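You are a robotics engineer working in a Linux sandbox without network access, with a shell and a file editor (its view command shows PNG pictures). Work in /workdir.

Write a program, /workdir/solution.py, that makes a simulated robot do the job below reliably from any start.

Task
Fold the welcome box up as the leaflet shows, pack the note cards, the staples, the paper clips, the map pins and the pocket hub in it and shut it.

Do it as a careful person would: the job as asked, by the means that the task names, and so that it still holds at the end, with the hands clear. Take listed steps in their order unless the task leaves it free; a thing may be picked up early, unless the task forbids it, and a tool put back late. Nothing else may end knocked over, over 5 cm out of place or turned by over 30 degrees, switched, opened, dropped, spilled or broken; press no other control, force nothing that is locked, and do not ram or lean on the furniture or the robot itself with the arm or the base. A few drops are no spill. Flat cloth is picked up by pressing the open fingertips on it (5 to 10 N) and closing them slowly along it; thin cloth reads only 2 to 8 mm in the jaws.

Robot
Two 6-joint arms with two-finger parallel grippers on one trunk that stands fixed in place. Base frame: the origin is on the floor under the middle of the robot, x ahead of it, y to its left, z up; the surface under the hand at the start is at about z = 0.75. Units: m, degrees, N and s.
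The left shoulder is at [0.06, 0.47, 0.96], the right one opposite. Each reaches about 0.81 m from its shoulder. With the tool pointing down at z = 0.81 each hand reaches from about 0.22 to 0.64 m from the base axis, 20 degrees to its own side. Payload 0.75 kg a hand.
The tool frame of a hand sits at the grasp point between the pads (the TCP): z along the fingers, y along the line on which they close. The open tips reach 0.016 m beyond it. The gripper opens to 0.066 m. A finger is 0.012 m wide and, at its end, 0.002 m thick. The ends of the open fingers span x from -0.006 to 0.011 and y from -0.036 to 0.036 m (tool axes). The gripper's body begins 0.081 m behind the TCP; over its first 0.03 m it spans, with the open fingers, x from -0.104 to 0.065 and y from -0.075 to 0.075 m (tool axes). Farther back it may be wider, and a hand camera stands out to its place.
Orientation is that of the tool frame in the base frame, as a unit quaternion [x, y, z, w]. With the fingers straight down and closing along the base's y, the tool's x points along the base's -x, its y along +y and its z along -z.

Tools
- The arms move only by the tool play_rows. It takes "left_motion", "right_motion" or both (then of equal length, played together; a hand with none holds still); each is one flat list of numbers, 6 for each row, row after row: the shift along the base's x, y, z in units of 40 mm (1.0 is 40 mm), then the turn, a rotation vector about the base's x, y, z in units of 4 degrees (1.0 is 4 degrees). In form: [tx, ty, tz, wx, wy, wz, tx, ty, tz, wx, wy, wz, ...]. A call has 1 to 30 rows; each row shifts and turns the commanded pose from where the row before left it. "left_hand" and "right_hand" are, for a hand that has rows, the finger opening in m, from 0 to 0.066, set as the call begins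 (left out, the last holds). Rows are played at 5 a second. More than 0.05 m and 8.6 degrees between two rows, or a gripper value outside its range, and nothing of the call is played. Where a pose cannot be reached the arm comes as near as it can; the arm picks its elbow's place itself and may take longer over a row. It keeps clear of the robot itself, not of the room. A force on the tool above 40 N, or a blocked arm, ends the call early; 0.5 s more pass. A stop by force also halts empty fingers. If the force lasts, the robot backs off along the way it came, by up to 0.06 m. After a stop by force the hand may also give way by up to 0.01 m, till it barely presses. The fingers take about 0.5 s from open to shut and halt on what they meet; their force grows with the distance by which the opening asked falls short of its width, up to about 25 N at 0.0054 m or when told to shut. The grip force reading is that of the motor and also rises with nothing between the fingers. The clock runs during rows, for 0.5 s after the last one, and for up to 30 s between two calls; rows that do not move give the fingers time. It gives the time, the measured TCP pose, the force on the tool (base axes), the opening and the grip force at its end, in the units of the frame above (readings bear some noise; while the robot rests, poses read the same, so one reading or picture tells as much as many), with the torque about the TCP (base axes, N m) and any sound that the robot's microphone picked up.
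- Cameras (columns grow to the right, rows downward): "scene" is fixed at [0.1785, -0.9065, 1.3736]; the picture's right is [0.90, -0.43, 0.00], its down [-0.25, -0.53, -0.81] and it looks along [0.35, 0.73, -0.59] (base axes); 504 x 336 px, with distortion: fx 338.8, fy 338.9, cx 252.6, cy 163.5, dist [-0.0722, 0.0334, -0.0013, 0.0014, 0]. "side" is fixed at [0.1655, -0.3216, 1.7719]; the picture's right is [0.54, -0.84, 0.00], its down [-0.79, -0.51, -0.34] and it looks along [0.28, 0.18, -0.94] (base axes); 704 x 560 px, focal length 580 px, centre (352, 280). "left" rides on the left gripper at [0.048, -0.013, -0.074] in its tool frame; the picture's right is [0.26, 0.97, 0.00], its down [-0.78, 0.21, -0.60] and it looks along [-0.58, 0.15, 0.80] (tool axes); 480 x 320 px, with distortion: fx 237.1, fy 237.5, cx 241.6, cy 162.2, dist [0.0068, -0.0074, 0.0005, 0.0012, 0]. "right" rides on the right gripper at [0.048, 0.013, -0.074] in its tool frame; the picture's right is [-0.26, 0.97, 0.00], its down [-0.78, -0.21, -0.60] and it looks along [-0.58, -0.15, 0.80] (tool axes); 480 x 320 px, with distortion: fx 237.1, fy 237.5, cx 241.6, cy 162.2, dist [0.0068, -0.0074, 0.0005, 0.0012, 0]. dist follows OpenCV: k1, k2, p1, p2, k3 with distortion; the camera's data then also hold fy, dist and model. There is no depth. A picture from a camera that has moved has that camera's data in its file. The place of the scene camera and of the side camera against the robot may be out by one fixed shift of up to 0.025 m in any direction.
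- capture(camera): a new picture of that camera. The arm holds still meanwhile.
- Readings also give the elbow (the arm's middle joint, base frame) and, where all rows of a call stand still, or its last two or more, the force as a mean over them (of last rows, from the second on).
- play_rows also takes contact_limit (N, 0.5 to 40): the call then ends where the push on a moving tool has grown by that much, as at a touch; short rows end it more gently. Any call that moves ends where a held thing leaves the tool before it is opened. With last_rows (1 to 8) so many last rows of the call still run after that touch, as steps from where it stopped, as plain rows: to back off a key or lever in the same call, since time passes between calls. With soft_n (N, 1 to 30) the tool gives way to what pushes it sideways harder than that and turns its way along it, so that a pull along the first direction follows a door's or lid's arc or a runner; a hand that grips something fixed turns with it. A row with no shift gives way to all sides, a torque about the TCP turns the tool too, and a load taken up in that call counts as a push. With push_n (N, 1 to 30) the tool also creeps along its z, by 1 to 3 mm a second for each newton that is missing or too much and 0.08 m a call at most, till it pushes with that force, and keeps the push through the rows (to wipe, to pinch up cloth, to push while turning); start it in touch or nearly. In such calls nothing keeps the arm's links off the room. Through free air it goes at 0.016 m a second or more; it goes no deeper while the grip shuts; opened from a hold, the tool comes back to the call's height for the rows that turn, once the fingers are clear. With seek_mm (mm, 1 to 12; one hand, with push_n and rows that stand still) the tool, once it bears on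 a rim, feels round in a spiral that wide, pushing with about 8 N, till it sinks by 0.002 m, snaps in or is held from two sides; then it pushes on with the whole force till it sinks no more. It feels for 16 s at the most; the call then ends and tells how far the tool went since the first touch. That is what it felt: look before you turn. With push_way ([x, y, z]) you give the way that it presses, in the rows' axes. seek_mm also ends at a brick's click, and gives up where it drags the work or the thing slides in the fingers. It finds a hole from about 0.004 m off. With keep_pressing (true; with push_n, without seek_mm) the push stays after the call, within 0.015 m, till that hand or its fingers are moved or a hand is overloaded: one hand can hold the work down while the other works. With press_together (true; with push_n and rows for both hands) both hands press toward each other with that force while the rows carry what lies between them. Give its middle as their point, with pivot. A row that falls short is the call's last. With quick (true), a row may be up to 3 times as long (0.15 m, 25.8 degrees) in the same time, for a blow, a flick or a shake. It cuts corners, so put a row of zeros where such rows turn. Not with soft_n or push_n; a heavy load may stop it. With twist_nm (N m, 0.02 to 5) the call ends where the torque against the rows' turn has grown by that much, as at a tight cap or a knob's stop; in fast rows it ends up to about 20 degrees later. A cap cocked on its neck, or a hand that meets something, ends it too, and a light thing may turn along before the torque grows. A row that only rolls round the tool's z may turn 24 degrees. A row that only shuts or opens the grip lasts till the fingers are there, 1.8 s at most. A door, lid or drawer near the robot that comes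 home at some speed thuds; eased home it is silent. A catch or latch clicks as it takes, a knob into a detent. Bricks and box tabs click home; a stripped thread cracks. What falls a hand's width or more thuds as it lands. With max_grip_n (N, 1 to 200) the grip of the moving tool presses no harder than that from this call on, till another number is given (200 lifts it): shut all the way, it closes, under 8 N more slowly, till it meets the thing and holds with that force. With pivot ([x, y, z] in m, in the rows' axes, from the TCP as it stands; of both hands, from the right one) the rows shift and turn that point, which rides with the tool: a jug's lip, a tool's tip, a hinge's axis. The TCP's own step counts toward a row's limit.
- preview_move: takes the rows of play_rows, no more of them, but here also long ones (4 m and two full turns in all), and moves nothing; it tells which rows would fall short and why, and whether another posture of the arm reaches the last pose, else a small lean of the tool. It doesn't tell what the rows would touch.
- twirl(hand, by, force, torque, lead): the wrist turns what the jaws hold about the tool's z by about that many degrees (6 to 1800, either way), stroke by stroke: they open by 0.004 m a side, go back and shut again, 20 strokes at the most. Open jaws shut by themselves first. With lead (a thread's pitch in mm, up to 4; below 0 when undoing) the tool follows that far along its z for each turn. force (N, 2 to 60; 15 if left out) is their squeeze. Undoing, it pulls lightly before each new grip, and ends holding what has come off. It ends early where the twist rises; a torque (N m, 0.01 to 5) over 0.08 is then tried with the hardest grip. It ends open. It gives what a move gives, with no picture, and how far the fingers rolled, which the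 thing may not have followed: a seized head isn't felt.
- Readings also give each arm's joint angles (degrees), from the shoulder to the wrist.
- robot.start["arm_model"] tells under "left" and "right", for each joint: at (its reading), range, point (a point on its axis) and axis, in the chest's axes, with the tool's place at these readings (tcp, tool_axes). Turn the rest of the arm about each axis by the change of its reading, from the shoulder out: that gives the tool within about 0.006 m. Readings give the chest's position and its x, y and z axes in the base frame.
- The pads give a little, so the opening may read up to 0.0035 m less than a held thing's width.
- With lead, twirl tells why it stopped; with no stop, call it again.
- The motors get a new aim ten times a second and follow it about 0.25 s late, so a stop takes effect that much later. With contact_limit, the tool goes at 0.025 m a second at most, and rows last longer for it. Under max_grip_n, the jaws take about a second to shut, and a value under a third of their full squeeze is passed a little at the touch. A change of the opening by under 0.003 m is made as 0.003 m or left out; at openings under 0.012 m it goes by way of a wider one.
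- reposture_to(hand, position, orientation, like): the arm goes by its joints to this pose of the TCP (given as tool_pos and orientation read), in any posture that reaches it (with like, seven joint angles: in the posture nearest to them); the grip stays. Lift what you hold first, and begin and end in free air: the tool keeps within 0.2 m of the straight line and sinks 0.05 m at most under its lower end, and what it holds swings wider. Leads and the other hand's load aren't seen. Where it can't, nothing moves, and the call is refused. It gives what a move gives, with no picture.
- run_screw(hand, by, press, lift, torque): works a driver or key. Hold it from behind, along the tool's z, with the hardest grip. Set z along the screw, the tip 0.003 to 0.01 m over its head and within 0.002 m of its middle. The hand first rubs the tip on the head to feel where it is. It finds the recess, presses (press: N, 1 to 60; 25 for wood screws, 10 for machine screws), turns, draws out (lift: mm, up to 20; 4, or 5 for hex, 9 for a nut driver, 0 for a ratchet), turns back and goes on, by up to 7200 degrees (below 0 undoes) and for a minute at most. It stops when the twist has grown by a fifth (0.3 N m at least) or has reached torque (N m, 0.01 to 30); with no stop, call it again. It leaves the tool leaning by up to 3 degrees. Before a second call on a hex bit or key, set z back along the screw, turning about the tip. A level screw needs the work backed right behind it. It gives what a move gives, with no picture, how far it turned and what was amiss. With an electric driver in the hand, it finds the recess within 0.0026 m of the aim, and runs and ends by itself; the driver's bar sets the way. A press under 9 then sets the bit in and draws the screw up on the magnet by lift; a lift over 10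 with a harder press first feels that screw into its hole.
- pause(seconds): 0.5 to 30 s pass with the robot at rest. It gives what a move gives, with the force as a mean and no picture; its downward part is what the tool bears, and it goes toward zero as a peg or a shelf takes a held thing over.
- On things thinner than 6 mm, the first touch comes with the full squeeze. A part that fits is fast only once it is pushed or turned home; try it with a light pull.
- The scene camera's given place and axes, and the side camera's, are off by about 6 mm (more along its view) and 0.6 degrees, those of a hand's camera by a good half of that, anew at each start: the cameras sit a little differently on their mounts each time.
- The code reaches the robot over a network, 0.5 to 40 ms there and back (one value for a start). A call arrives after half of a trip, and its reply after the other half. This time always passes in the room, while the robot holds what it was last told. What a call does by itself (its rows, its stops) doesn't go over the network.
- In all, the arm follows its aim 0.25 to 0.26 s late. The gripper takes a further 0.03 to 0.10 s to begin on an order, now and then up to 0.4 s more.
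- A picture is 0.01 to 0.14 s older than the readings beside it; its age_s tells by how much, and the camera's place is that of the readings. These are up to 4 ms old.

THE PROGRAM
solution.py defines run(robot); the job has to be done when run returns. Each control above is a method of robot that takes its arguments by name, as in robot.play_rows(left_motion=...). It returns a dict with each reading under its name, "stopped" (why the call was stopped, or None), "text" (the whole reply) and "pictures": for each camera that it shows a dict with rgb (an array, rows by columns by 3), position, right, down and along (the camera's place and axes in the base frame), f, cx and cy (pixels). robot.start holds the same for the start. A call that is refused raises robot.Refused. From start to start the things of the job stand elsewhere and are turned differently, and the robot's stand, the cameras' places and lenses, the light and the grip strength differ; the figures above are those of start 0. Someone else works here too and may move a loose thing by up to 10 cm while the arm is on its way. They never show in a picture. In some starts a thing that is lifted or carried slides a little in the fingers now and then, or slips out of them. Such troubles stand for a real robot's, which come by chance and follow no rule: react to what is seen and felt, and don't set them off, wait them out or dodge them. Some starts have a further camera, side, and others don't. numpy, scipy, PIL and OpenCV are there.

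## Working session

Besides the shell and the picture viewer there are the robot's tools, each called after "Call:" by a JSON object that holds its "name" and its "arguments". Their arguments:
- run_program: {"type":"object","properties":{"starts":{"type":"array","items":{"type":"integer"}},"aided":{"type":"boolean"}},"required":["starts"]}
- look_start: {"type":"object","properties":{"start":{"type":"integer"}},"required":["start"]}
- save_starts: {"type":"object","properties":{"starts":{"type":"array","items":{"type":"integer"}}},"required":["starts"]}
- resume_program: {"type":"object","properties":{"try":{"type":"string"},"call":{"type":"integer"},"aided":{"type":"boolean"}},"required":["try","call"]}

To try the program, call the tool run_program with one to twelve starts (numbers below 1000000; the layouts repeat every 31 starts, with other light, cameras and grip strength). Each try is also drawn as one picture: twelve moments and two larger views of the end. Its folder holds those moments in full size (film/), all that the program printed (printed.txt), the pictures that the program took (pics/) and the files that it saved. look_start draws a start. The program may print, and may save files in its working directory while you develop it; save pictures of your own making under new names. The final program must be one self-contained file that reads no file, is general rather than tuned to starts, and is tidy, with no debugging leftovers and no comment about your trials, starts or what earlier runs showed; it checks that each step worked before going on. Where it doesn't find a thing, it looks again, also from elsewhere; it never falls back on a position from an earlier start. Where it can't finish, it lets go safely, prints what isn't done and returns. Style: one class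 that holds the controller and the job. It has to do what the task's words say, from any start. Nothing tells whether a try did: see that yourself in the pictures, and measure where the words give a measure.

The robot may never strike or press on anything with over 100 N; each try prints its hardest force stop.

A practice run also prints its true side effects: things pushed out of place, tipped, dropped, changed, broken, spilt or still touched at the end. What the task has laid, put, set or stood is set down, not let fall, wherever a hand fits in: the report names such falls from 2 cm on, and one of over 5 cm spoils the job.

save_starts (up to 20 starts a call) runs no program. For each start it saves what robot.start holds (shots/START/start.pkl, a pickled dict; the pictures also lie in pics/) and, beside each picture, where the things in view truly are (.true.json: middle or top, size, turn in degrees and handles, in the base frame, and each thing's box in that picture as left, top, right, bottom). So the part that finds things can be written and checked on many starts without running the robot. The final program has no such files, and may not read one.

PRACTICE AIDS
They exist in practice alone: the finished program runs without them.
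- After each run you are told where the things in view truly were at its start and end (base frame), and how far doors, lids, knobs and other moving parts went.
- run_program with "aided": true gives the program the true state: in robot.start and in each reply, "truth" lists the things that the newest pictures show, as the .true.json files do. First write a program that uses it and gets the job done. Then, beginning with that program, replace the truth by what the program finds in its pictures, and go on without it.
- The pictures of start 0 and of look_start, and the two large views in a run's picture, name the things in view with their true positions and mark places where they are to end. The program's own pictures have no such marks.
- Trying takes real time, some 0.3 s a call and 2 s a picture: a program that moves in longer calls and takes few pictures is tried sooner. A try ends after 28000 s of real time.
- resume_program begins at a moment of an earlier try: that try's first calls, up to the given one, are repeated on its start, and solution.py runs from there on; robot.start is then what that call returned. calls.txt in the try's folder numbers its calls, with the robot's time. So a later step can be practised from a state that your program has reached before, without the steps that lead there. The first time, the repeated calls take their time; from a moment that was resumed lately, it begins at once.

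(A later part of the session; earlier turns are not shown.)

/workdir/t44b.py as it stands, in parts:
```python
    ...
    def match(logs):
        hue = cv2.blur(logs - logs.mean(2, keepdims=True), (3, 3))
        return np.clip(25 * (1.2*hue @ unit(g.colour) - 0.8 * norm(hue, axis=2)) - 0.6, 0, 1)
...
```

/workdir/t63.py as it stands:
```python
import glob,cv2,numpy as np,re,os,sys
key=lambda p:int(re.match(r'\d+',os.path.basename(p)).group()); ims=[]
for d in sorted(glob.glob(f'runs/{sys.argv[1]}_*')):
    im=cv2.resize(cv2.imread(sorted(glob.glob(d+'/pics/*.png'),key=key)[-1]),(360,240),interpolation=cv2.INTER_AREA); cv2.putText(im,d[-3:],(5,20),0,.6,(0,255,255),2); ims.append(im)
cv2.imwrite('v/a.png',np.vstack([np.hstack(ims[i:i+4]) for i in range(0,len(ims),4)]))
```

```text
truly, at the start (base frame, m): welcome box middle [0.349, -0.087, 0.751], turned -179.0 degrees; note cards middle [0.477, 0.352, 0.763], turned -9.0 degrees; welcome box inside top [0.349, -0.089, 0.753], turned -179.0 degrees; staples middle [0.431, 0.274, 0.762], turned 76.0 degrees; paper clips middle [0.496, 0.262, 0.764], turned 81.0 degrees; map pins middle [0.407, 0.18, 0.764], turned 74.0 degrees; pocket hub middle [0.473, 0.167, 0.762], turned 80.0 degrees; goods tray middle [0.456, 0.256, 0.754], turned -12.0 degrees; welcome box front wall middle [0.347, 0.019, 0.751], turned to -0.0 degrees (shut 90.0, open 0.0); welcome box wall top middle [0.346, 0.046, 0.751], turned to -0.0 degrees (shut 90.0, open 0.0); welcome box inner wall middle [0.345, 0.073, 0.751], turned to -0.0 degrees (shut 90.0, open 0.0); welcome box left side middle [0.474, -0.084, 0.751], turned to 0.0 degrees (shut 90.0, open 0.0); welcome box right side middle [0.223, -0.09, 0.751], turned to 0.0 degrees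 (shut 90.0, open 0.0); welcome box left front ear middle [0.472, 0.023, 0.751], turned to -0.0 degrees (shut 90.0, open 0.0); welcome box back wall middle [0.351, -0.193, 0.751], turned to -0.0 degrees (shut 90.0, open 0.0); welcome box right front ear middle [0.221, 0.018, 0.751], turned to -0.0 degrees (shut 90.0, open 0.0)
truly, at the end (base frame, m): welcome box middle [0.394, -0.014, 0.751], turned -179.0 degrees; note cards middle [0.393, -0.025, 0.762], turned -89.0 degrees; welcome box inside top [0.394, -0.016, 0.753], turned -179.0 degrees; staples middle [0.338, 0.011, 0.761], turned 90.0 degrees; paper clips middle [0.448, 0.017, 0.763], turned 90.0 degrees; map pins middle [0.337, -0.06, 0.763], turned 91.0 degrees; pocket hub middle [0.45, -0.052, 0.761], turned 92.0 degrees; goods tray middle [0.456, 0.259, 0.754], turned -12.0 degrees; welcome box right back ear middle [0.322, -0.095, 0.775], turned to 89.5 degrees (shut 90.0, open 0.0); welcome box back wall middle [0.396, -0.097, 0.776], turned to 87.6 degrees (shut 90.0, open 0.0); welcome box wall top middle [0.392, 0.064, 0.799], turned to 90.6 degrees (shut 90.0, open 0.0); welcome box right front ear middle [0.32, 0.062, 0.775], turned to 89.6 degrees (shut 90.0, open 0.0); welcome box front wall middle [0.392, 0.068, 0.776], turned to 89.4 degrees (shut 90.0, open 0.0); welcome box left back ear middle [0.47, -0.091, 0.775], turned to 89.5 degrees (shut 90.0, open 0.0); welcome box inner wall middle [0.392, 0.06, 0.776], turned to 88.5 degrees (shut 90.0, open 0.0); welcome box lid flap middle [0.392, 0.056, 0.773], turned to 84.8 degrees (shut 90.0, open 0.0)
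truly, parts that move: welcome box front wall turns from 90 (shut) to 0 (open) degrees: -0 at the start, -1.6 to 90.6 on the way, 89.4 at the end; welcome box wall top turns from 90 (shut) to 0 (open) degrees: -0 at the start, -0 to 98.1 on the way, 90.6 at the end; welcome box inner wall turns from 90 (shut) to 0 (open) degrees: -0 at the start, -0.6 to 108.9 on the way, 88.5 at the end; welcome box left side turns from 90 (shut) to 0 (open) degrees: 0 at the start, 0 to 150.5 on the way, 91.5 at the end; welcome box right side turns from 90 (shut) to 0 (open) degrees: 0 at the start, 0 to 155.7 on the way, 91 at the end; welcome box left front ear turns from 90 (shut) to 0 (open) degrees: -0 at the start, -44.3 to 147.1 on the way, 89.6 at the end; welcome box back wall turns from 90 (shut) to 0 (open) degrees: -0 at the start, -0.6 to 90.6 on the way, 87.6 at the end; welcome box right front ear turns from 90 (shut) to 0 (open) degrees: -0 at the start, -63.6 to 147 on the way, 89.6 at the end

start 423: the program ran to its end; ended at 2180 s after 1065 calls; force stops 0; side effects: none; picture: runs/142_start423/film.png
truly, at the start (base frame, m): welcome box middle [0.481, -0.191, 0.751], turned 179.0 degrees; note cards middle [0.42, 0.151, 0.763], turned 70.0 degrees; welcome box inside top [0.481, -0.193, 0.753], turned 179.0 degrees; staples middle [0.489, 0.092, 0.762], turned 155.0 degrees; paper clips middle [0.512, 0.153, 0.764], turned 160.0 degrees; map pins middle [0.577, 0.051, 0.764], turned 153.0 degrees; pocket hub middle [0.601, 0.114, 0.762], turned 159.0 degrees; welcome box right front ear middle [0.359, -0.081, 0.751], turned to -0.0 degrees (shut 90.0, open 0.0); welcome box right side middle [0.356, -0.188, 0.751], turned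 to 0.0 degrees (shut 90.0, open 0.0); welcome box front wall middle [0.484, -0.085, 0.751], turned to -0.0 degrees (shut 90.0, open 0.0); welcome box wall top middle [0.485, -0.058, 0.751], turned to -0.0 degrees (shut 90.0, open 0.0); welcome box inner wall middle [0.485, -0.031, 0.751], turned to -0.0 degrees (shut 90.0, open 0.0); welcome box right back ear middle [0.354, -0.293, 0.751], turned to 0.0 degrees (shut 90.0, open 0.0); goods tray middle [0.51, 0.113, 0.754], turned 67.0 degrees; welcome box back wall middle [0.479, -0.297, 0.751], turned to -0.0 degrees (shut 90.0, open 0.0); welcome box left front ear middle [0.609, -0.087, 0.751], turned to -0.0 degrees (shut 90.0, open 0.0)
truly, at the end (base frame, m): welcome box middle [0.372, -0.066, 0.751], turned -180.0 degrees; note cards middle [0.369, -0.078, 0.762], turned 90.0 degrees; welcome box inside top [0.372, -0.068, 0.753], turned -180.0 degrees; staples middle [0.315, -0.045, 0.761], turned 90.0 degrees; paper clips middle [0.429, -0.043, 0.763], turned 94.0 degrees; map pins middle [0.319, -0.107, 0.763], turned 95.0 degrees; pocket hub middle [0.428, -0.101, 0.761], turned 90.0 degrees; welcome box back wall middle [0.372, -0.149, 0.776], turned to 87.4 degrees (shut 90.0, open 0.0); welcome box right back ear middle [0.298, -0.145, 0.775], turned to 89.5 degrees (shut 90.0, open 0.0); welcome box left back ear middle [0.446, -0.144, 0.775], turned to 89.5 degrees (shut 90.0, open 0.0); welcome box lid middle [0.372, -0.073, 0.799], turned to 93.0 degrees (shut 90.0, open 0.0); welcome box right lid wing middle [0.277, -0.071, 0.781], turned to 98.2 degrees (shut 90.0, open 0.0); welcome box right side middle [0.271, -0.067, 0.776], turned to 91.6 degrees (shut 90.0, open 0.0); welcome box left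 lid wing middle [0.466, -0.07, 0.78], turned to 96.8 degrees (shut 90.0, open 0.0); goods tray middle [0.512, 0.119, 0.754], turned 70.0 degrees; welcome box left side middle [0.472, -0.066, 0.776], turned to 91.5 degrees (shut 90.0, open 0.0)
truly, parts that move: welcome box right front ear turns from 90 (shut) to 0 (open) degrees: -0 at the start, -73.7 to 147.3 on the way, 89.6 at the end; welcome box right side turns from 90 (shut) to 0 (open) degrees: 0 at the start, 0 to 160.8 on the way, 91.6 at the end; welcome box front wall turns from 90 (shut) to 0 (open) degrees: -0 at the start, -4.2 to 90.6 on the way, 89.4 at the end; welcome box wall top turns from 90 (shut) to 0 (open) degrees: -0 at the start, -0.1 to 98.2 on the way, 89.2 at the end; welcome box inner wall turns from 90 (shut) to 0 (open) degrees: -0 at the start, -0.8 to 109.6 on the way, 90 at the end; welcome box right back ear turns from 90 (shut) to 0 (open) degrees: 0 at the start, -74 to 154.6 on the way, 89.5 at the end; welcome box back wall turns from 90 (shut) to 0 (open) degrees: -0 at the start, -1.2 to 90.6 on the way, 87.4 at the end; welcome box left front ear turns from 90 (shut) to 0 (open) degrees: -0 at the start, -62.2 to 147.7 on the way, 89.6 at the end

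start 426: the program ran to its end; ended at 2001 s after 976 calls; force stops 0; side effects: none; picture: runs/142_start426/film.png
truly, at the start (base frame, m): welcome box middle [0.477, -0.179, 0.751], turned 155.0 degrees; note cards middle [0.661, 0.174, 0.763], turned -80.0 degrees; welcome box inside top [0.476, -0.181, 0.753], turned 155.0 degrees; staples middle [0.572, 0.192, 0.762], turned 5.0 degrees; paper clips middle [0.582, 0.126, 0.764], turned 10.0 degrees; map pins middle [0.476, 0.184, 0.764], turned 3.0 degrees; pocket hub middle [0.485, 0.117, 0.762], turned 9.0 degrees; goods tray middle [0.564, 0.162, 0.754], turned -83.0 degrees; welcome box right side middle [0.363, -0.126, 0.751], turned to 0.0 degrees (shut 90.0, open 0.0); welcome box right front ear middle [0.408, -0.029, 0.751], turned to -0.0 degrees (shut 90.0, open 0.0); welcome box right back ear middle [0.319, -0.222, 0.751], turned to 0.0 degrees (shut 90.0, open 0.0); welcome box front wall middle [0.522, -0.083, 0.751], turned to -0.0 degrees (shut 90.0, open 0.0); welcome box wall top middle [0.533, -0.058, 0.751], turned to -0.0 degrees (shut 90.0, open 0.0); welcome box inner wall middle [0.544, -0.034, 0.751], turned to -0.0 degrees (shut 90.0, open 0.0); welcome box right lid wing middle [0.284, -0.321, 0.751], turned to 0.0 degrees (shut 90.0, open 0.0); welcome box back wall middle [0.433, -0.275, 0.751], turned to -0.0 degrees (shut 90.0, open 0.0)
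truly, at the end (base frame, m): welcome box middle [0.377, -0.051, 0.751], turned -178.0 degrees; note cards middle [0.375, -0.064, 0.762], turned -89.0 degrees; welcome box inside top [0.377, -0.052, 0.753], turned -178.0 degrees; staples middle [0.32, -0.028, 0.761], turned -87.0 degrees; paper clips middle [0.429, -0.021, 0.763], turned -87.0 degrees; map pins middle [0.325, -0.096, 0.763], turned -87.0 degrees; pocket hub middle [0.435, -0.086, 0.761], turned -86.0 degrees; welcome box right back ear middle [0.306, -0.132, 0.775], turned to 89.5 degrees (shut 90.0, open 0.0); welcome box back wall middle [0.38, -0.133, 0.776], turned to 87.6 degrees (shut 90.0, open 0.0); welcome box left back ear middle [0.455, -0.126, 0.776], turned to 89.5 degrees (shut 90.0, open 0.0); welcome box lid middle [0.377, -0.058, 0.796], turned to 94.8 degrees (shut 90.0, open 0.0); goods tray middle [0.565, 0.17, 0.754], turned -86.0 degrees; welcome box right lid wing middle [0.282, -0.059, 0.778], turned to 95.4 degrees (shut 90.0, open 0.0); welcome box right side middle [0.276, -0.055, 0.776], turned to 91.6 degrees (shut 90.0, open 0.0); welcome box wall top middle [0.373, 0.028, 0.799], turned to 90.7 degrees (shut 90.0, open 0.0); welcome box front wall middle [0.373, 0.031, 0.776], turned to 89.4 degrees (shut 90.0, open 0.0)
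truly, parts that move: welcome box right side turns from 90 (shut) to 0 (open) degrees: 0 at the start, 0 to 158 on the way, 91.6 at the end; welcome box right front ear turns from 90 (shut) to 0 (open) degrees: -0 at the start, -70.8 to 147.3 on the way, 89.6 at the end; welcome box right back ear turns from 90 (shut) to 0 (open) degrees: 0 at the start, -70.8 to 153.2 on the way, 89.5 at the end; welcome box front wall turns from 90 (shut) to 0 (open) degrees: -0 at the start, -4.1 to 90.7 on the way, 89.4 at the end; welcome box wall top turns from 90 (shut) to 0 (open) degrees: -0 at the start, -0.3 to 98.5 on the way, 90.7 at the end; welcome box inner wall turns from 90 (shut) to 0 (open) degrees: -0 at the start, -1 to 109.9 on the way, 88.4 at the end; welcome box right lid wing turns from 90 (shut) to 0 (open) degrees: 0 at the start, 0 to 164.5 on the way, 95.4 at the end; welcome box back wall turns from 90 (shut) to 0 (open) degrees: -0 at the start, -0.7 to 90.6 on the way, 87.6 at the end

start 430: the program ran to its end; ended at 2146 s after 1052 calls; force stops 0; side effects: none; picture: runs/142_start430/film.png
truly, at the start (base frame, m): welcome box middle [0.397, -0.236, 0.751], turned -168.0 degrees; note cards middle [0.43, 0.074, 0.763], turned -171.0 degrees; welcome box inside top [0.397, -0.237, 0.753], turned -168.0 degrees; staples middle [0.449, 0.163, 0.762], turned -86.0 degrees; paper clips middle [0.384, 0.154, 0.764], turned -81.0 degrees; map pins middle [0.443, 0.26, 0.764], turned -88.0 degrees; pocket hub middle [0.376, 0.251, 0.762], turned -82.0 degrees; welcome box wall top middle [0.369, -0.105, 0.751], turned to -0.0 degrees (shut 90.0, open 0.0); welcome box inner wall middle [0.364, -0.079, 0.751], turned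 to 0.0 degrees (shut 90.0, open 0.0); welcome box front wall middle [0.375, -0.132, 0.751], turned to -0.0 degrees (shut 90.0, open 0.0); welcome box right front ear middle [0.252, -0.157, 0.751], turned to -0.0 degrees (shut 90.0, open 0.0); goods tray middle [0.42, 0.172, 0.754], turned -174.0 degrees; welcome box left front ear middle [0.497, -0.105, 0.751], turned to -0.0 degrees (shut 90.0, open 0.0); welcome box right side middle [0.274, -0.262, 0.751], turned to 0.0 degrees (shut 90.0, open 0.0); welcome box left side middle [0.52, -0.21, 0.751], turned to 0.0 degrees (shut 90.0, open 0.0); welcome box back wall middle [0.419, -0.339, 0.751], turned to -0.0 degrees (shut 90.0, open 0.0)
truly, at the end (base frame, m): welcome box middle [0.322, -0.1, 0.751], turned -180.0 degrees; note cards middle [0.32, -0.106, 0.762], turned 90.0 degrees; welcome box inside top [0.322, -0.102, 0.753], turned -180.0 degrees; staples middle [0.265, -0.074, 0.761], turned -92.0 degrees; paper clips middle [0.372, -0.073, 0.763], turned -92.0 degrees; map pins middle [0.269, -0.147, 0.763], turned -90.0 degrees; pocket hub middle [0.376, -0.141, 0.761], turned -90.0 degrees; welcome box back wall middle [0.323, -0.183, 0.776], turned to 87.5 degrees (shut 90.0, open 0.0); welcome box left back ear middle [0.396, -0.178, 0.775], turned to 89.6 degrees (shut 90.0, open 0.0); welcome box right back ear middle [0.249, -0.179, 0.775], turned to 89.8 degrees (shut 90.0, open 0.0); goods tray middle [0.42, 0.172, 0.754], turned -174.0 degrees; welcome box lid middle [0.322, -0.107, 0.798], turned to 93.5 degrees (shut 90.0, open 0.0); welcome box left lid wing middle [0.417, -0.104, 0.78], turned to 96.7 degrees (shut 90.0, open 0.0); welcome box right lid wing middle [0.227, -0.105,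 0.78], turned to 95.6 degrees (shut 90.0, open 0.0); welcome box left side middle [0.423, -0.1, 0.776], turned to 91.2 degrees (shut 90.0, open 0.0); welcome box right side middle [0.221, -0.101, 0.776], turned to 91.6 degrees (shut 90.0, open 0.0)
truly, parts that move: welcome box wall top turns from 90 (shut) to 0 (open) degrees: -0 at the start, -0.1 to 98.4 on the way, 93.3 at the end; welcome box inner wall turns from 90 (shut) to 0 (open) degrees: 0 at the start, -1 to 109.5 on the way, 85.9 at the end; welcome box front wall turns from 90 (shut) to 0 (open) degrees: -0 at the start, -3.1 to 90.8 on the way, 89.4 at the end; welcome box right front ear turns from 90 (shut) to 0 (open) degrees: -0 at the start, -40.4 to 147.7 on the way, 89.6 at the end; welcome box left front ear turns from 90 (shut) to 0 (open) degrees: -0 at the start, -62.3 to 147.5 on the way, 89.6 at the end; welcome box right side turns from 90 (shut) to 0 (open) degrees: 0 at the start, 0 to 149.6 on the way, 91.6 at the end; welcome box left side turns from 90 (shut) to 0 (open) degrees: 0 at the start, 0 to 155.3 on the way, 91.2 at the end; welcome box back wall turns from 90 (shut) to 0 (open) degrees: -0 at the start, -0.9 to 90.6 on the way, 87.5 at the end

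start 436: the program ran to its end; ended at 2098 s after 1031 calls; force stops 0; side effects: none; picture: runs/142_start436/film.png
truly, at the start (base frame, m): welcome box middle [0.461, -0.253, 0.751], turned 168.0 degrees; note cards middle [0.412, 0.079, 0.763], turned 119.0 degrees; welcome box inside top [0.461, -0.254, 0.753], turned 168.0 degrees; staples middle [0.502, 0.091, 0.762], turned -156.0 degrees; paper clips middle [0.472, 0.15, 0.764], turned -151.0 degrees; map pins middle [0.591, 0.129, 0.764], turned -158.0 degrees; pocket hub middle [0.56, 0.19, 0.762], turned -152.0 degrees; welcome box right front ear middle [0.361, -0.121, 0.751], turned to -0.0 degrees (shut 90.0, open 0.0); welcome box right side middle [0.338, -0.226, 0.751], turned to 0.0 degrees (shut 90.0, open 0.0); goods tray middle [0.501, 0.121, 0.754], turned 116.0 degrees; welcome box right back ear middle [0.316, -0.328, 0.751], turned to 0.0 degrees (shut 90.0, open 0.0); welcome box front wall middle [0.484, -0.149, 0.751], turned to -0.0 degrees (shut 90.0, open 0.0); welcome box wall top middle [0.489, -0.122, 0.751], turned to -0.0 degrees (shut 90.0, open 0.0); welcome box inner wall middle [0.495, -0.096, 0.751], turned to -0.0 degrees (shut 90.0, open 0.0); welcome box back wall middle [0.438, -0.356, 0.751], turned to -0.0 degrees (shut 90.0, open 0.0); welcome box right lid wing middle [0.303, -0.432, 0.751], turned to 0.0 degrees (shut 90.0, open 0.0)
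truly, at the end (base frame, m): welcome box middle [0.343, -0.116, 0.751], turned -173.0 degrees; note cards middle [0.34, -0.128, 0.762], turned 96.0 degrees; staples middle [0.286, -0.093, 0.761], turned 97.0 degrees; paper clips middle [0.389, -0.082, 0.763], turned -84.0 degrees; map pins middle [0.293, -0.167, 0.763], turned 96.0 degrees; pocket hub middle [0.402, -0.152, 0.761], turned 96.0 degrees; welcome box back wall middle [0.354, -0.198, 0.776], turned to 87.4 degrees (shut 90.0, open 0.0); welcome box right back ear middle [0.28, -0.203, 0.775], turned to 89.7 degrees (shut 90.0, open 0.0); welcome box left back ear middle [0.426, -0.185, 0.775], turned to 89.8 degrees (shut 90.0, open 0.0); welcome box lid middle [0.344, -0.123, 0.799], turned to 93.0 degrees (shut 90.0, open 0.0); welcome box right lid wing middle [0.249, -0.133, 0.78], turned to 96.0 degrees (shut 90.0, open 0.0); welcome box right side middle [0.243, -0.129, 0.776], turned to 91.5 degrees (shut 90.0, open 0.0); welcome box left lid wing middle [0.438, -0.108, 0.78], turned to 95.3 degrees (shut 90.0, open 0.0); welcome box left side middle [0.443, -0.103, 0.776], turned to 91.6 degrees (shut 90.0, open 0.0); goods tray middle [0.501, 0.127, 0.754], turned 115.0 degrees; welcome box wall top middle [0.333, -0.038, 0.799], turned to 91.8 degrees (shut 90.0, open 0.0)
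truly, parts that move: welcome box right front ear turns from 90 (shut) to 0 (open) degrees: -0 at the start, -70.6 to 147.9 on the way, 89.6 at the end; welcome box right side turns from 90 (shut) to 0 (open) degrees: 0 at the start, 0 to 158.1 on the way, 91.5 at the end; welcome box right back ear turns from 90 (shut) to 0 (open) degrees: 0 at the start, -70.5 to 154.3 on the way, 89.7 at the end; welcome box front wall turns from 90 (shut) to 0 (open) degrees: -0 at the start, -3.4 to 90.7 on the way, 89.4 at the end; welcome box wall top turns from 90 (shut) to 0 (open) degrees: -0 at the start, -0.2 to 98.2 on the way, 91.8 at the end; welcome box inner wall turns from 90 (shut) to 0 (open) degrees: -0 at the start, -0 to 109.9 on the way, 87.3 at the end; welcome box back wall turns from 90 (shut) to 0 (open) degrees: -0 at the start, -1.3 to 90.6 on the way, 87.4 at the end; welcome box right lid wing turns from 90 (shut) to 0 (open) degrees: 0 at the start, 0 to 162.8 on the way, 96 at the end

start 442: the program ran to its end; ended at 2329 s after 1054 calls; force stops 0; side effects: none; picture: runs/142_start442/film.png
truly, at the start (base frame, m): welcome box middle [0.523, -0.32, 0.751], turned 163.0 degrees; note cards middle [0.388, 0.188, 0.763], turned -4.0 degrees; welcome box inside top [0.522, -0.321, 0.753], turned 163.0 degrees; staples middle [0.35, 0.106, 0.762], turned 81.0 degrees; paper clips middle [0.416, 0.1, 0.764], turned 86.0 degrees; map pins middle [0.334, 0.01, 0.764], turned 79.0 degrees; pocket hub middle [0.402, 0.004, 0.762], turned 85.0 degrees; welcome box right side middle [0.403, -0.282, 0.751], turned to 0.0 degrees (shut 90.0, open 0.0); welcome box right front ear middle [0.435, -0.18, 0.751], turned to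 -0.0 degrees (shut 90.0, open 0.0); welcome box front wall middle [0.554, -0.219, 0.751], turned to -0.0 degrees (shut 90.0, open 0.0); welcome box right back ear middle [0.371, -0.383, 0.751], turned to 0.0 degrees (shut 90.0, open 0.0); welcome box wall top middle [0.562, -0.193, 0.751], turned to -0.0 degrees (shut 90.0, open 0.0); welcome box inner wall middle [0.57, -0.167, 0.751], turned to -0.0 degrees (shut 90.0, open 0.0); welcome box back wall middle [0.491, -0.421, 0.751], turned to -0.0 degrees (shut 90.0, open 0.0); goods tray middle [0.376, 0.091, 0.754], turned -7.0 degrees; welcome box right lid wing middle [0.35, -0.485, 0.751], turned to 0.0 degrees (shut 90.0, open 0.0)
truly, at the end (base frame, m): welcome box middle [0.337, -0.212, 0.751], turned -15.0 degrees; note cards middle [0.341, -0.197, 0.762], turned 73.0 degrees; welcome box inside top [0.337, -0.211, 0.753], turned -15.0 degrees; staples middle [0.382, -0.249, 0.761], turned 75.0 degrees; paper clips middle [0.276, -0.221, 0.763], turned -107.0 degrees; map pins middle [0.4, -0.189, 0.763], turned -105.0 degrees; pocket hub middle [0.296, -0.151, 0.761], turned -105.0 degrees; welcome box wall top middle [0.316, -0.288, 0.799], turned to 91.0 degrees (shut 90.0, open 0.0); welcome box right front ear middle [0.386, -0.307, 0.775], turned to 89.6 degrees (shut 90.0, open 0.0); welcome box front wall middle [0.316, -0.291, 0.776], turned to 89.4 degrees (shut 90.0, open 0.0); welcome box lid flap middle [0.319, -0.28, 0.78], turned to 87.1 degrees (shut 90.0, open 0.0); welcome box inner wall middle [0.317, -0.285, 0.776], turned to 88.1 degrees (shut 90.0, open 0.0); welcome box left front ear middle [0.247, -0.269, 0.775], turned to 89.6 degrees (shut 90.0, open 0.0); welcome box lid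 middle [0.339, -0.206, 0.8], turned to 92.5 degrees (shut 90.0, open 0.0); welcome box right lid wing middle [0.43, -0.233, 0.781], turned to 95.7 degrees (shut 90.0, open 0.0); welcome box right side middle [0.434, -0.239, 0.776], turned to 91.6 degrees (shut 90.0, open 0.0)
truly, parts that move: welcome box right side turns from 90 (shut) to 0 (open) degrees: 0 at the start, 0 to 157.8 on the way, 91.6 at the end; welcome box right front ear turns from 90 (shut) to 0 (open) degrees: -0 at the start, -70.5 to 147 on the way, 89.6 at the end; welcome box front wall turns from 90 (shut) to 0 (open) degrees: -0 at the start, -1.7 to 90.9 on the way, 89.4 at the end; welcome box right back ear turns from 90 (shut) to 0 (open) degrees: 0 at the start, -70.5 to 153.5 on the way, 89.5 at the end; welcome box wall top turns from 90 (shut) to 0 (open) degrees: -0 at the start, -0 to 98.9 on the way, 91 at the end; welcome box inner wall turns from 90 (shut) to 0 (open) degrees: -0 at the start, -0.9 to 110 on the way, 88.1 at the end; welcome box back wall turns from 90 (shut) to 0 (open) degrees: -0 at the start, -1.3 to 90.6 on the way, 87.4 at the end; welcome box right lid wing turns from 90 (shut) to 0 (open) degrees: 0 at the start, 0 to 162.8 on the way, 95.7 at the end
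```

```bash
cd /workdir; cmp solution.py runs/142_start406/solution.py && echo same; cat runs/142_*/printed.txt | wc -c; cat v/fuzz.txt | cut -c1-900; cat > t74.py <<'E'
import glob,cv2,numpy as np,re,os,sys
key=lambda p:int(re.match(r'\d+',os.path.basename(p)).group())
fs=sorted(glob.glob('runs/142_start406/pics/*.png'),key=key)[-36:]
ims=[]
for f in fs:
    im=cv2.resize(cv2.imread(f),(300,200),interpolation=cv2.INTER_AREA); cv2.putText(im,os.path.basename(f)[:-4],(5,15),0,.5,(0,255,255),1); ims.append(im)
cv2.imwrite('v/b.png',np.vstack([np.hstack(ims[i:i+6]) for i in range(0,len(ims),6)]))
E
python3 t74.py; python3 t63.py 142
```

```text
same
0
nohup: failed to run command 'setsid': No such file or directory
```

View /workdir/v/b.png

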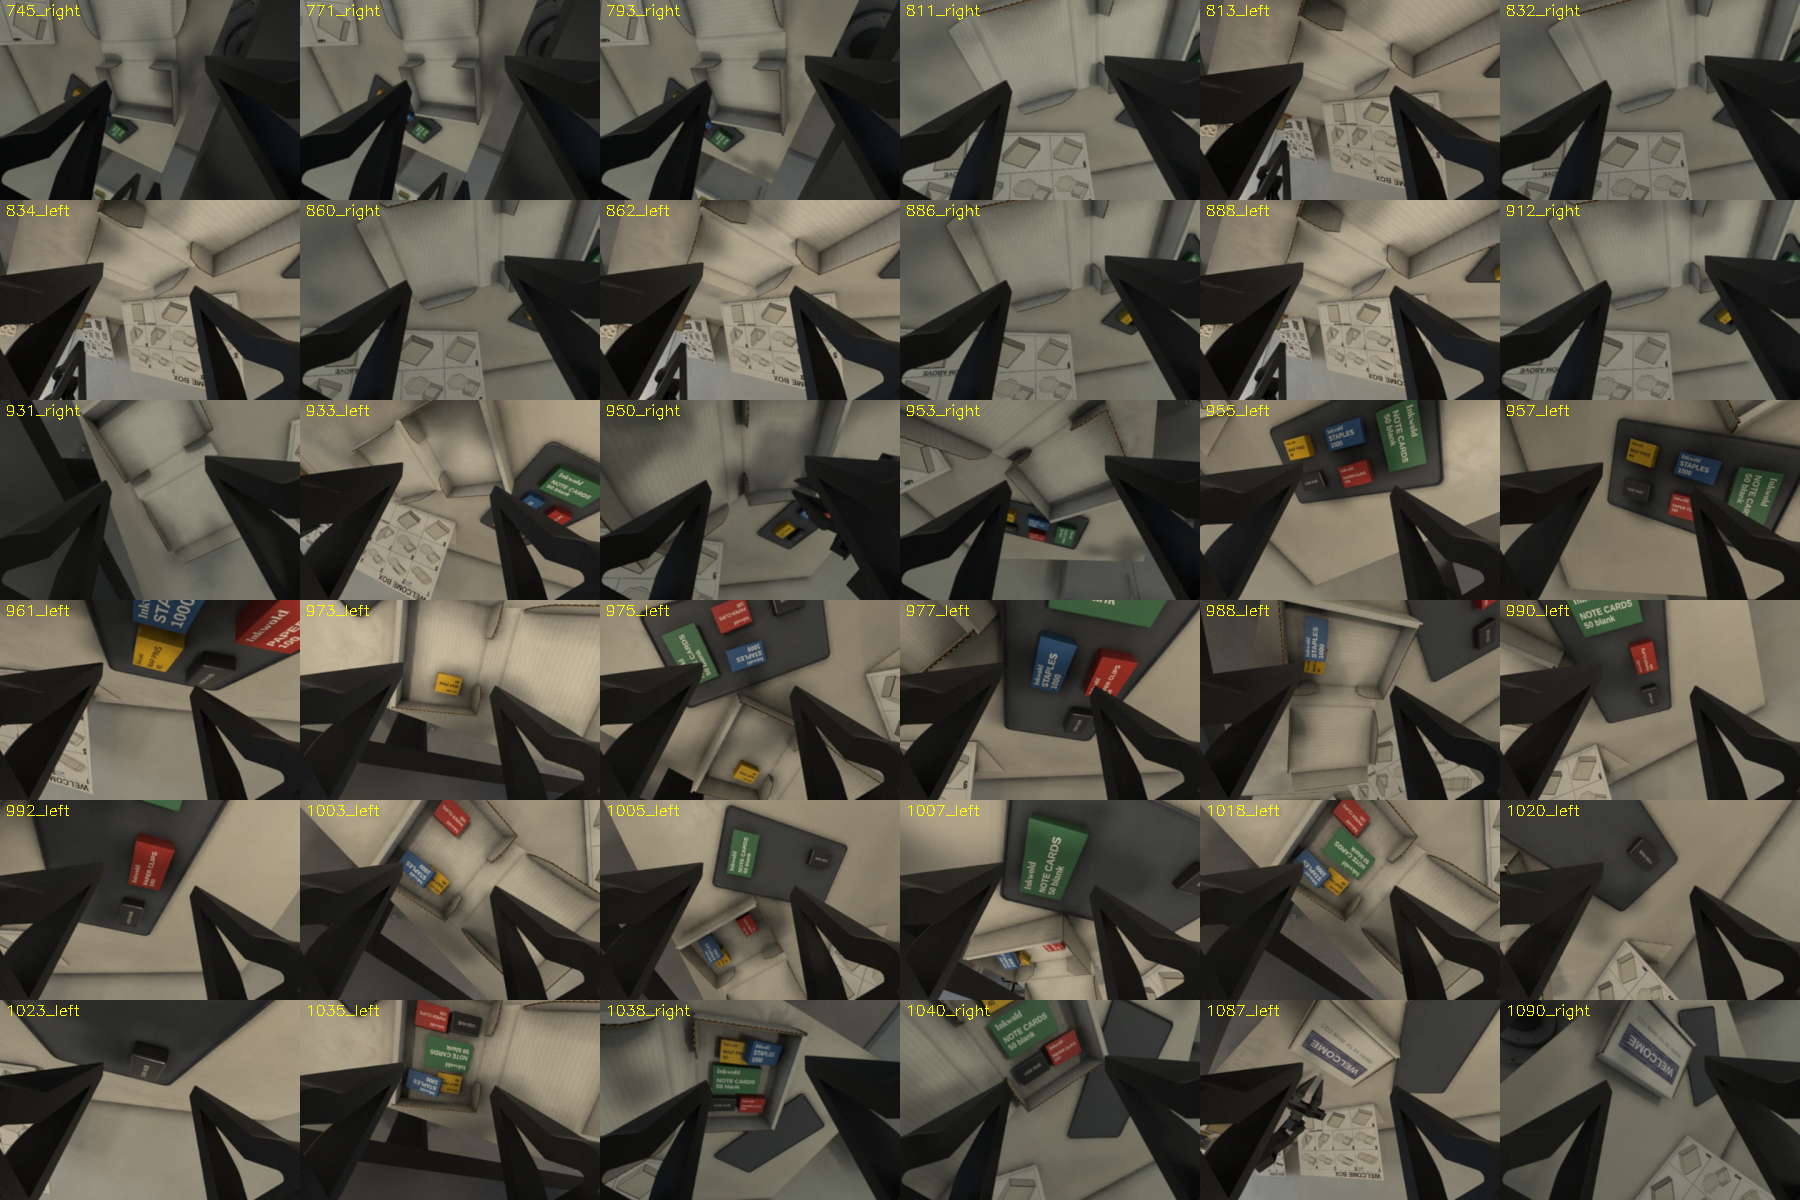

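View /workdir/v/a.png

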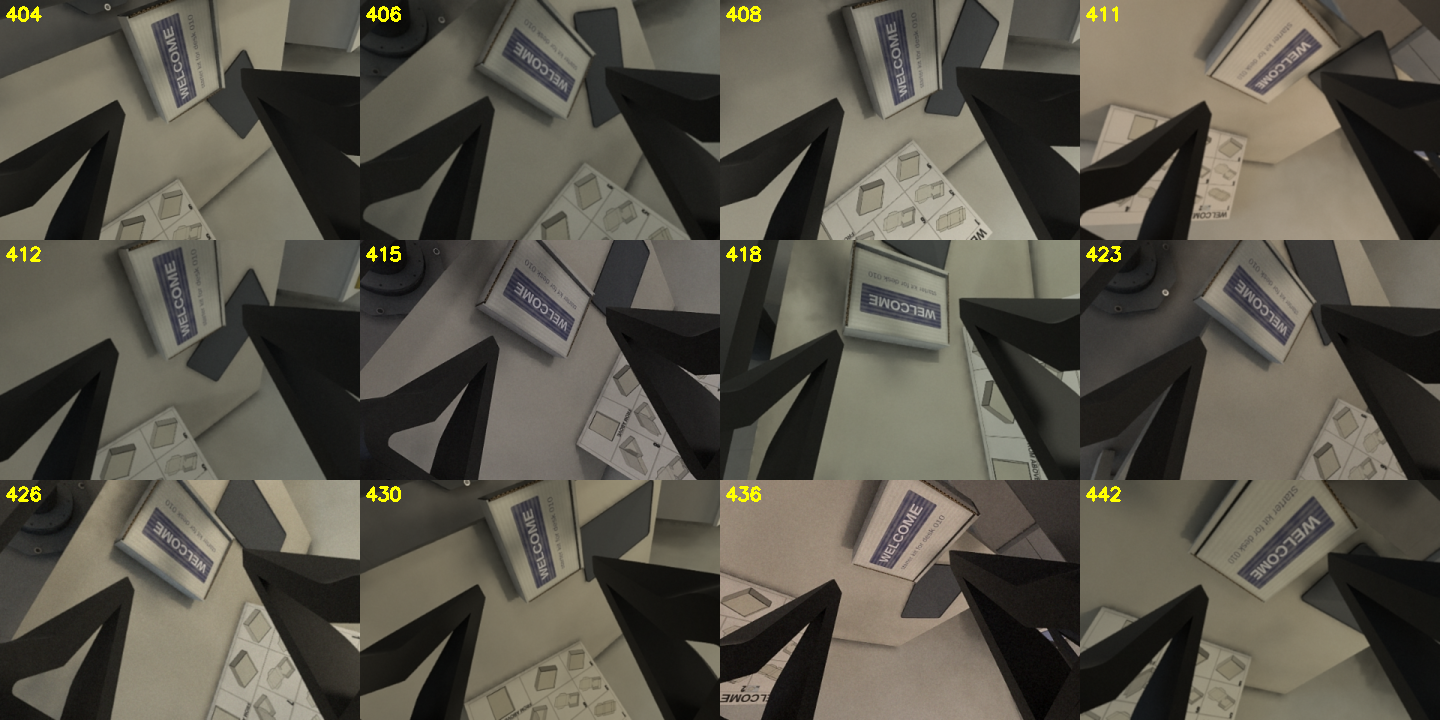

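```bash
cd /workdir; cmp solution.py runs/142_start442/solution.py && echo "identical to the file that was run"; grep -nE "truth|open\(|pickle|imwrite|imread|np\.load|TODO|debug|trial|earlier run" solution.py; grep -nE "^(import|from|class|def run)|print\(" solution.py; head -12 solution.py
```

```text
identical to the file that was run
7:import re
8:from contextlib import suppress
9:from functools import lru_cache, partial
10:from itertools import product
11:from types import SimpleNamespace as Rec
13:import cv2
14:import numpy as np
15:from scipy.ndimage import gaussian_filter1d
16:from scipy.optimize import least_squares
17:from scipy.spatial import cKDTree
18:from scipy.spatial.transform import Rotation
601:class BoxPacker:
1967:            print(f"Not done: {', '.join(steps)}; {trouble}.")
1974:def run(robot):
"""Folds a roll-end mailer box, packs five goods into it and shuts it.

The hands' cameras first measure the flat blank, which also calibrates the arms. A model of the box's panels is then
fitted to a new picture after each step. Each step is planned for both hands; where neither has a good way, the box is
slid to a better place. Card springs back, so each panel is bent past its place and held there.
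"""
import re
from contextlib import suppress
from functools import lru_cache, partial
from itertools import product
from types import SimpleNamespace as Rec
```

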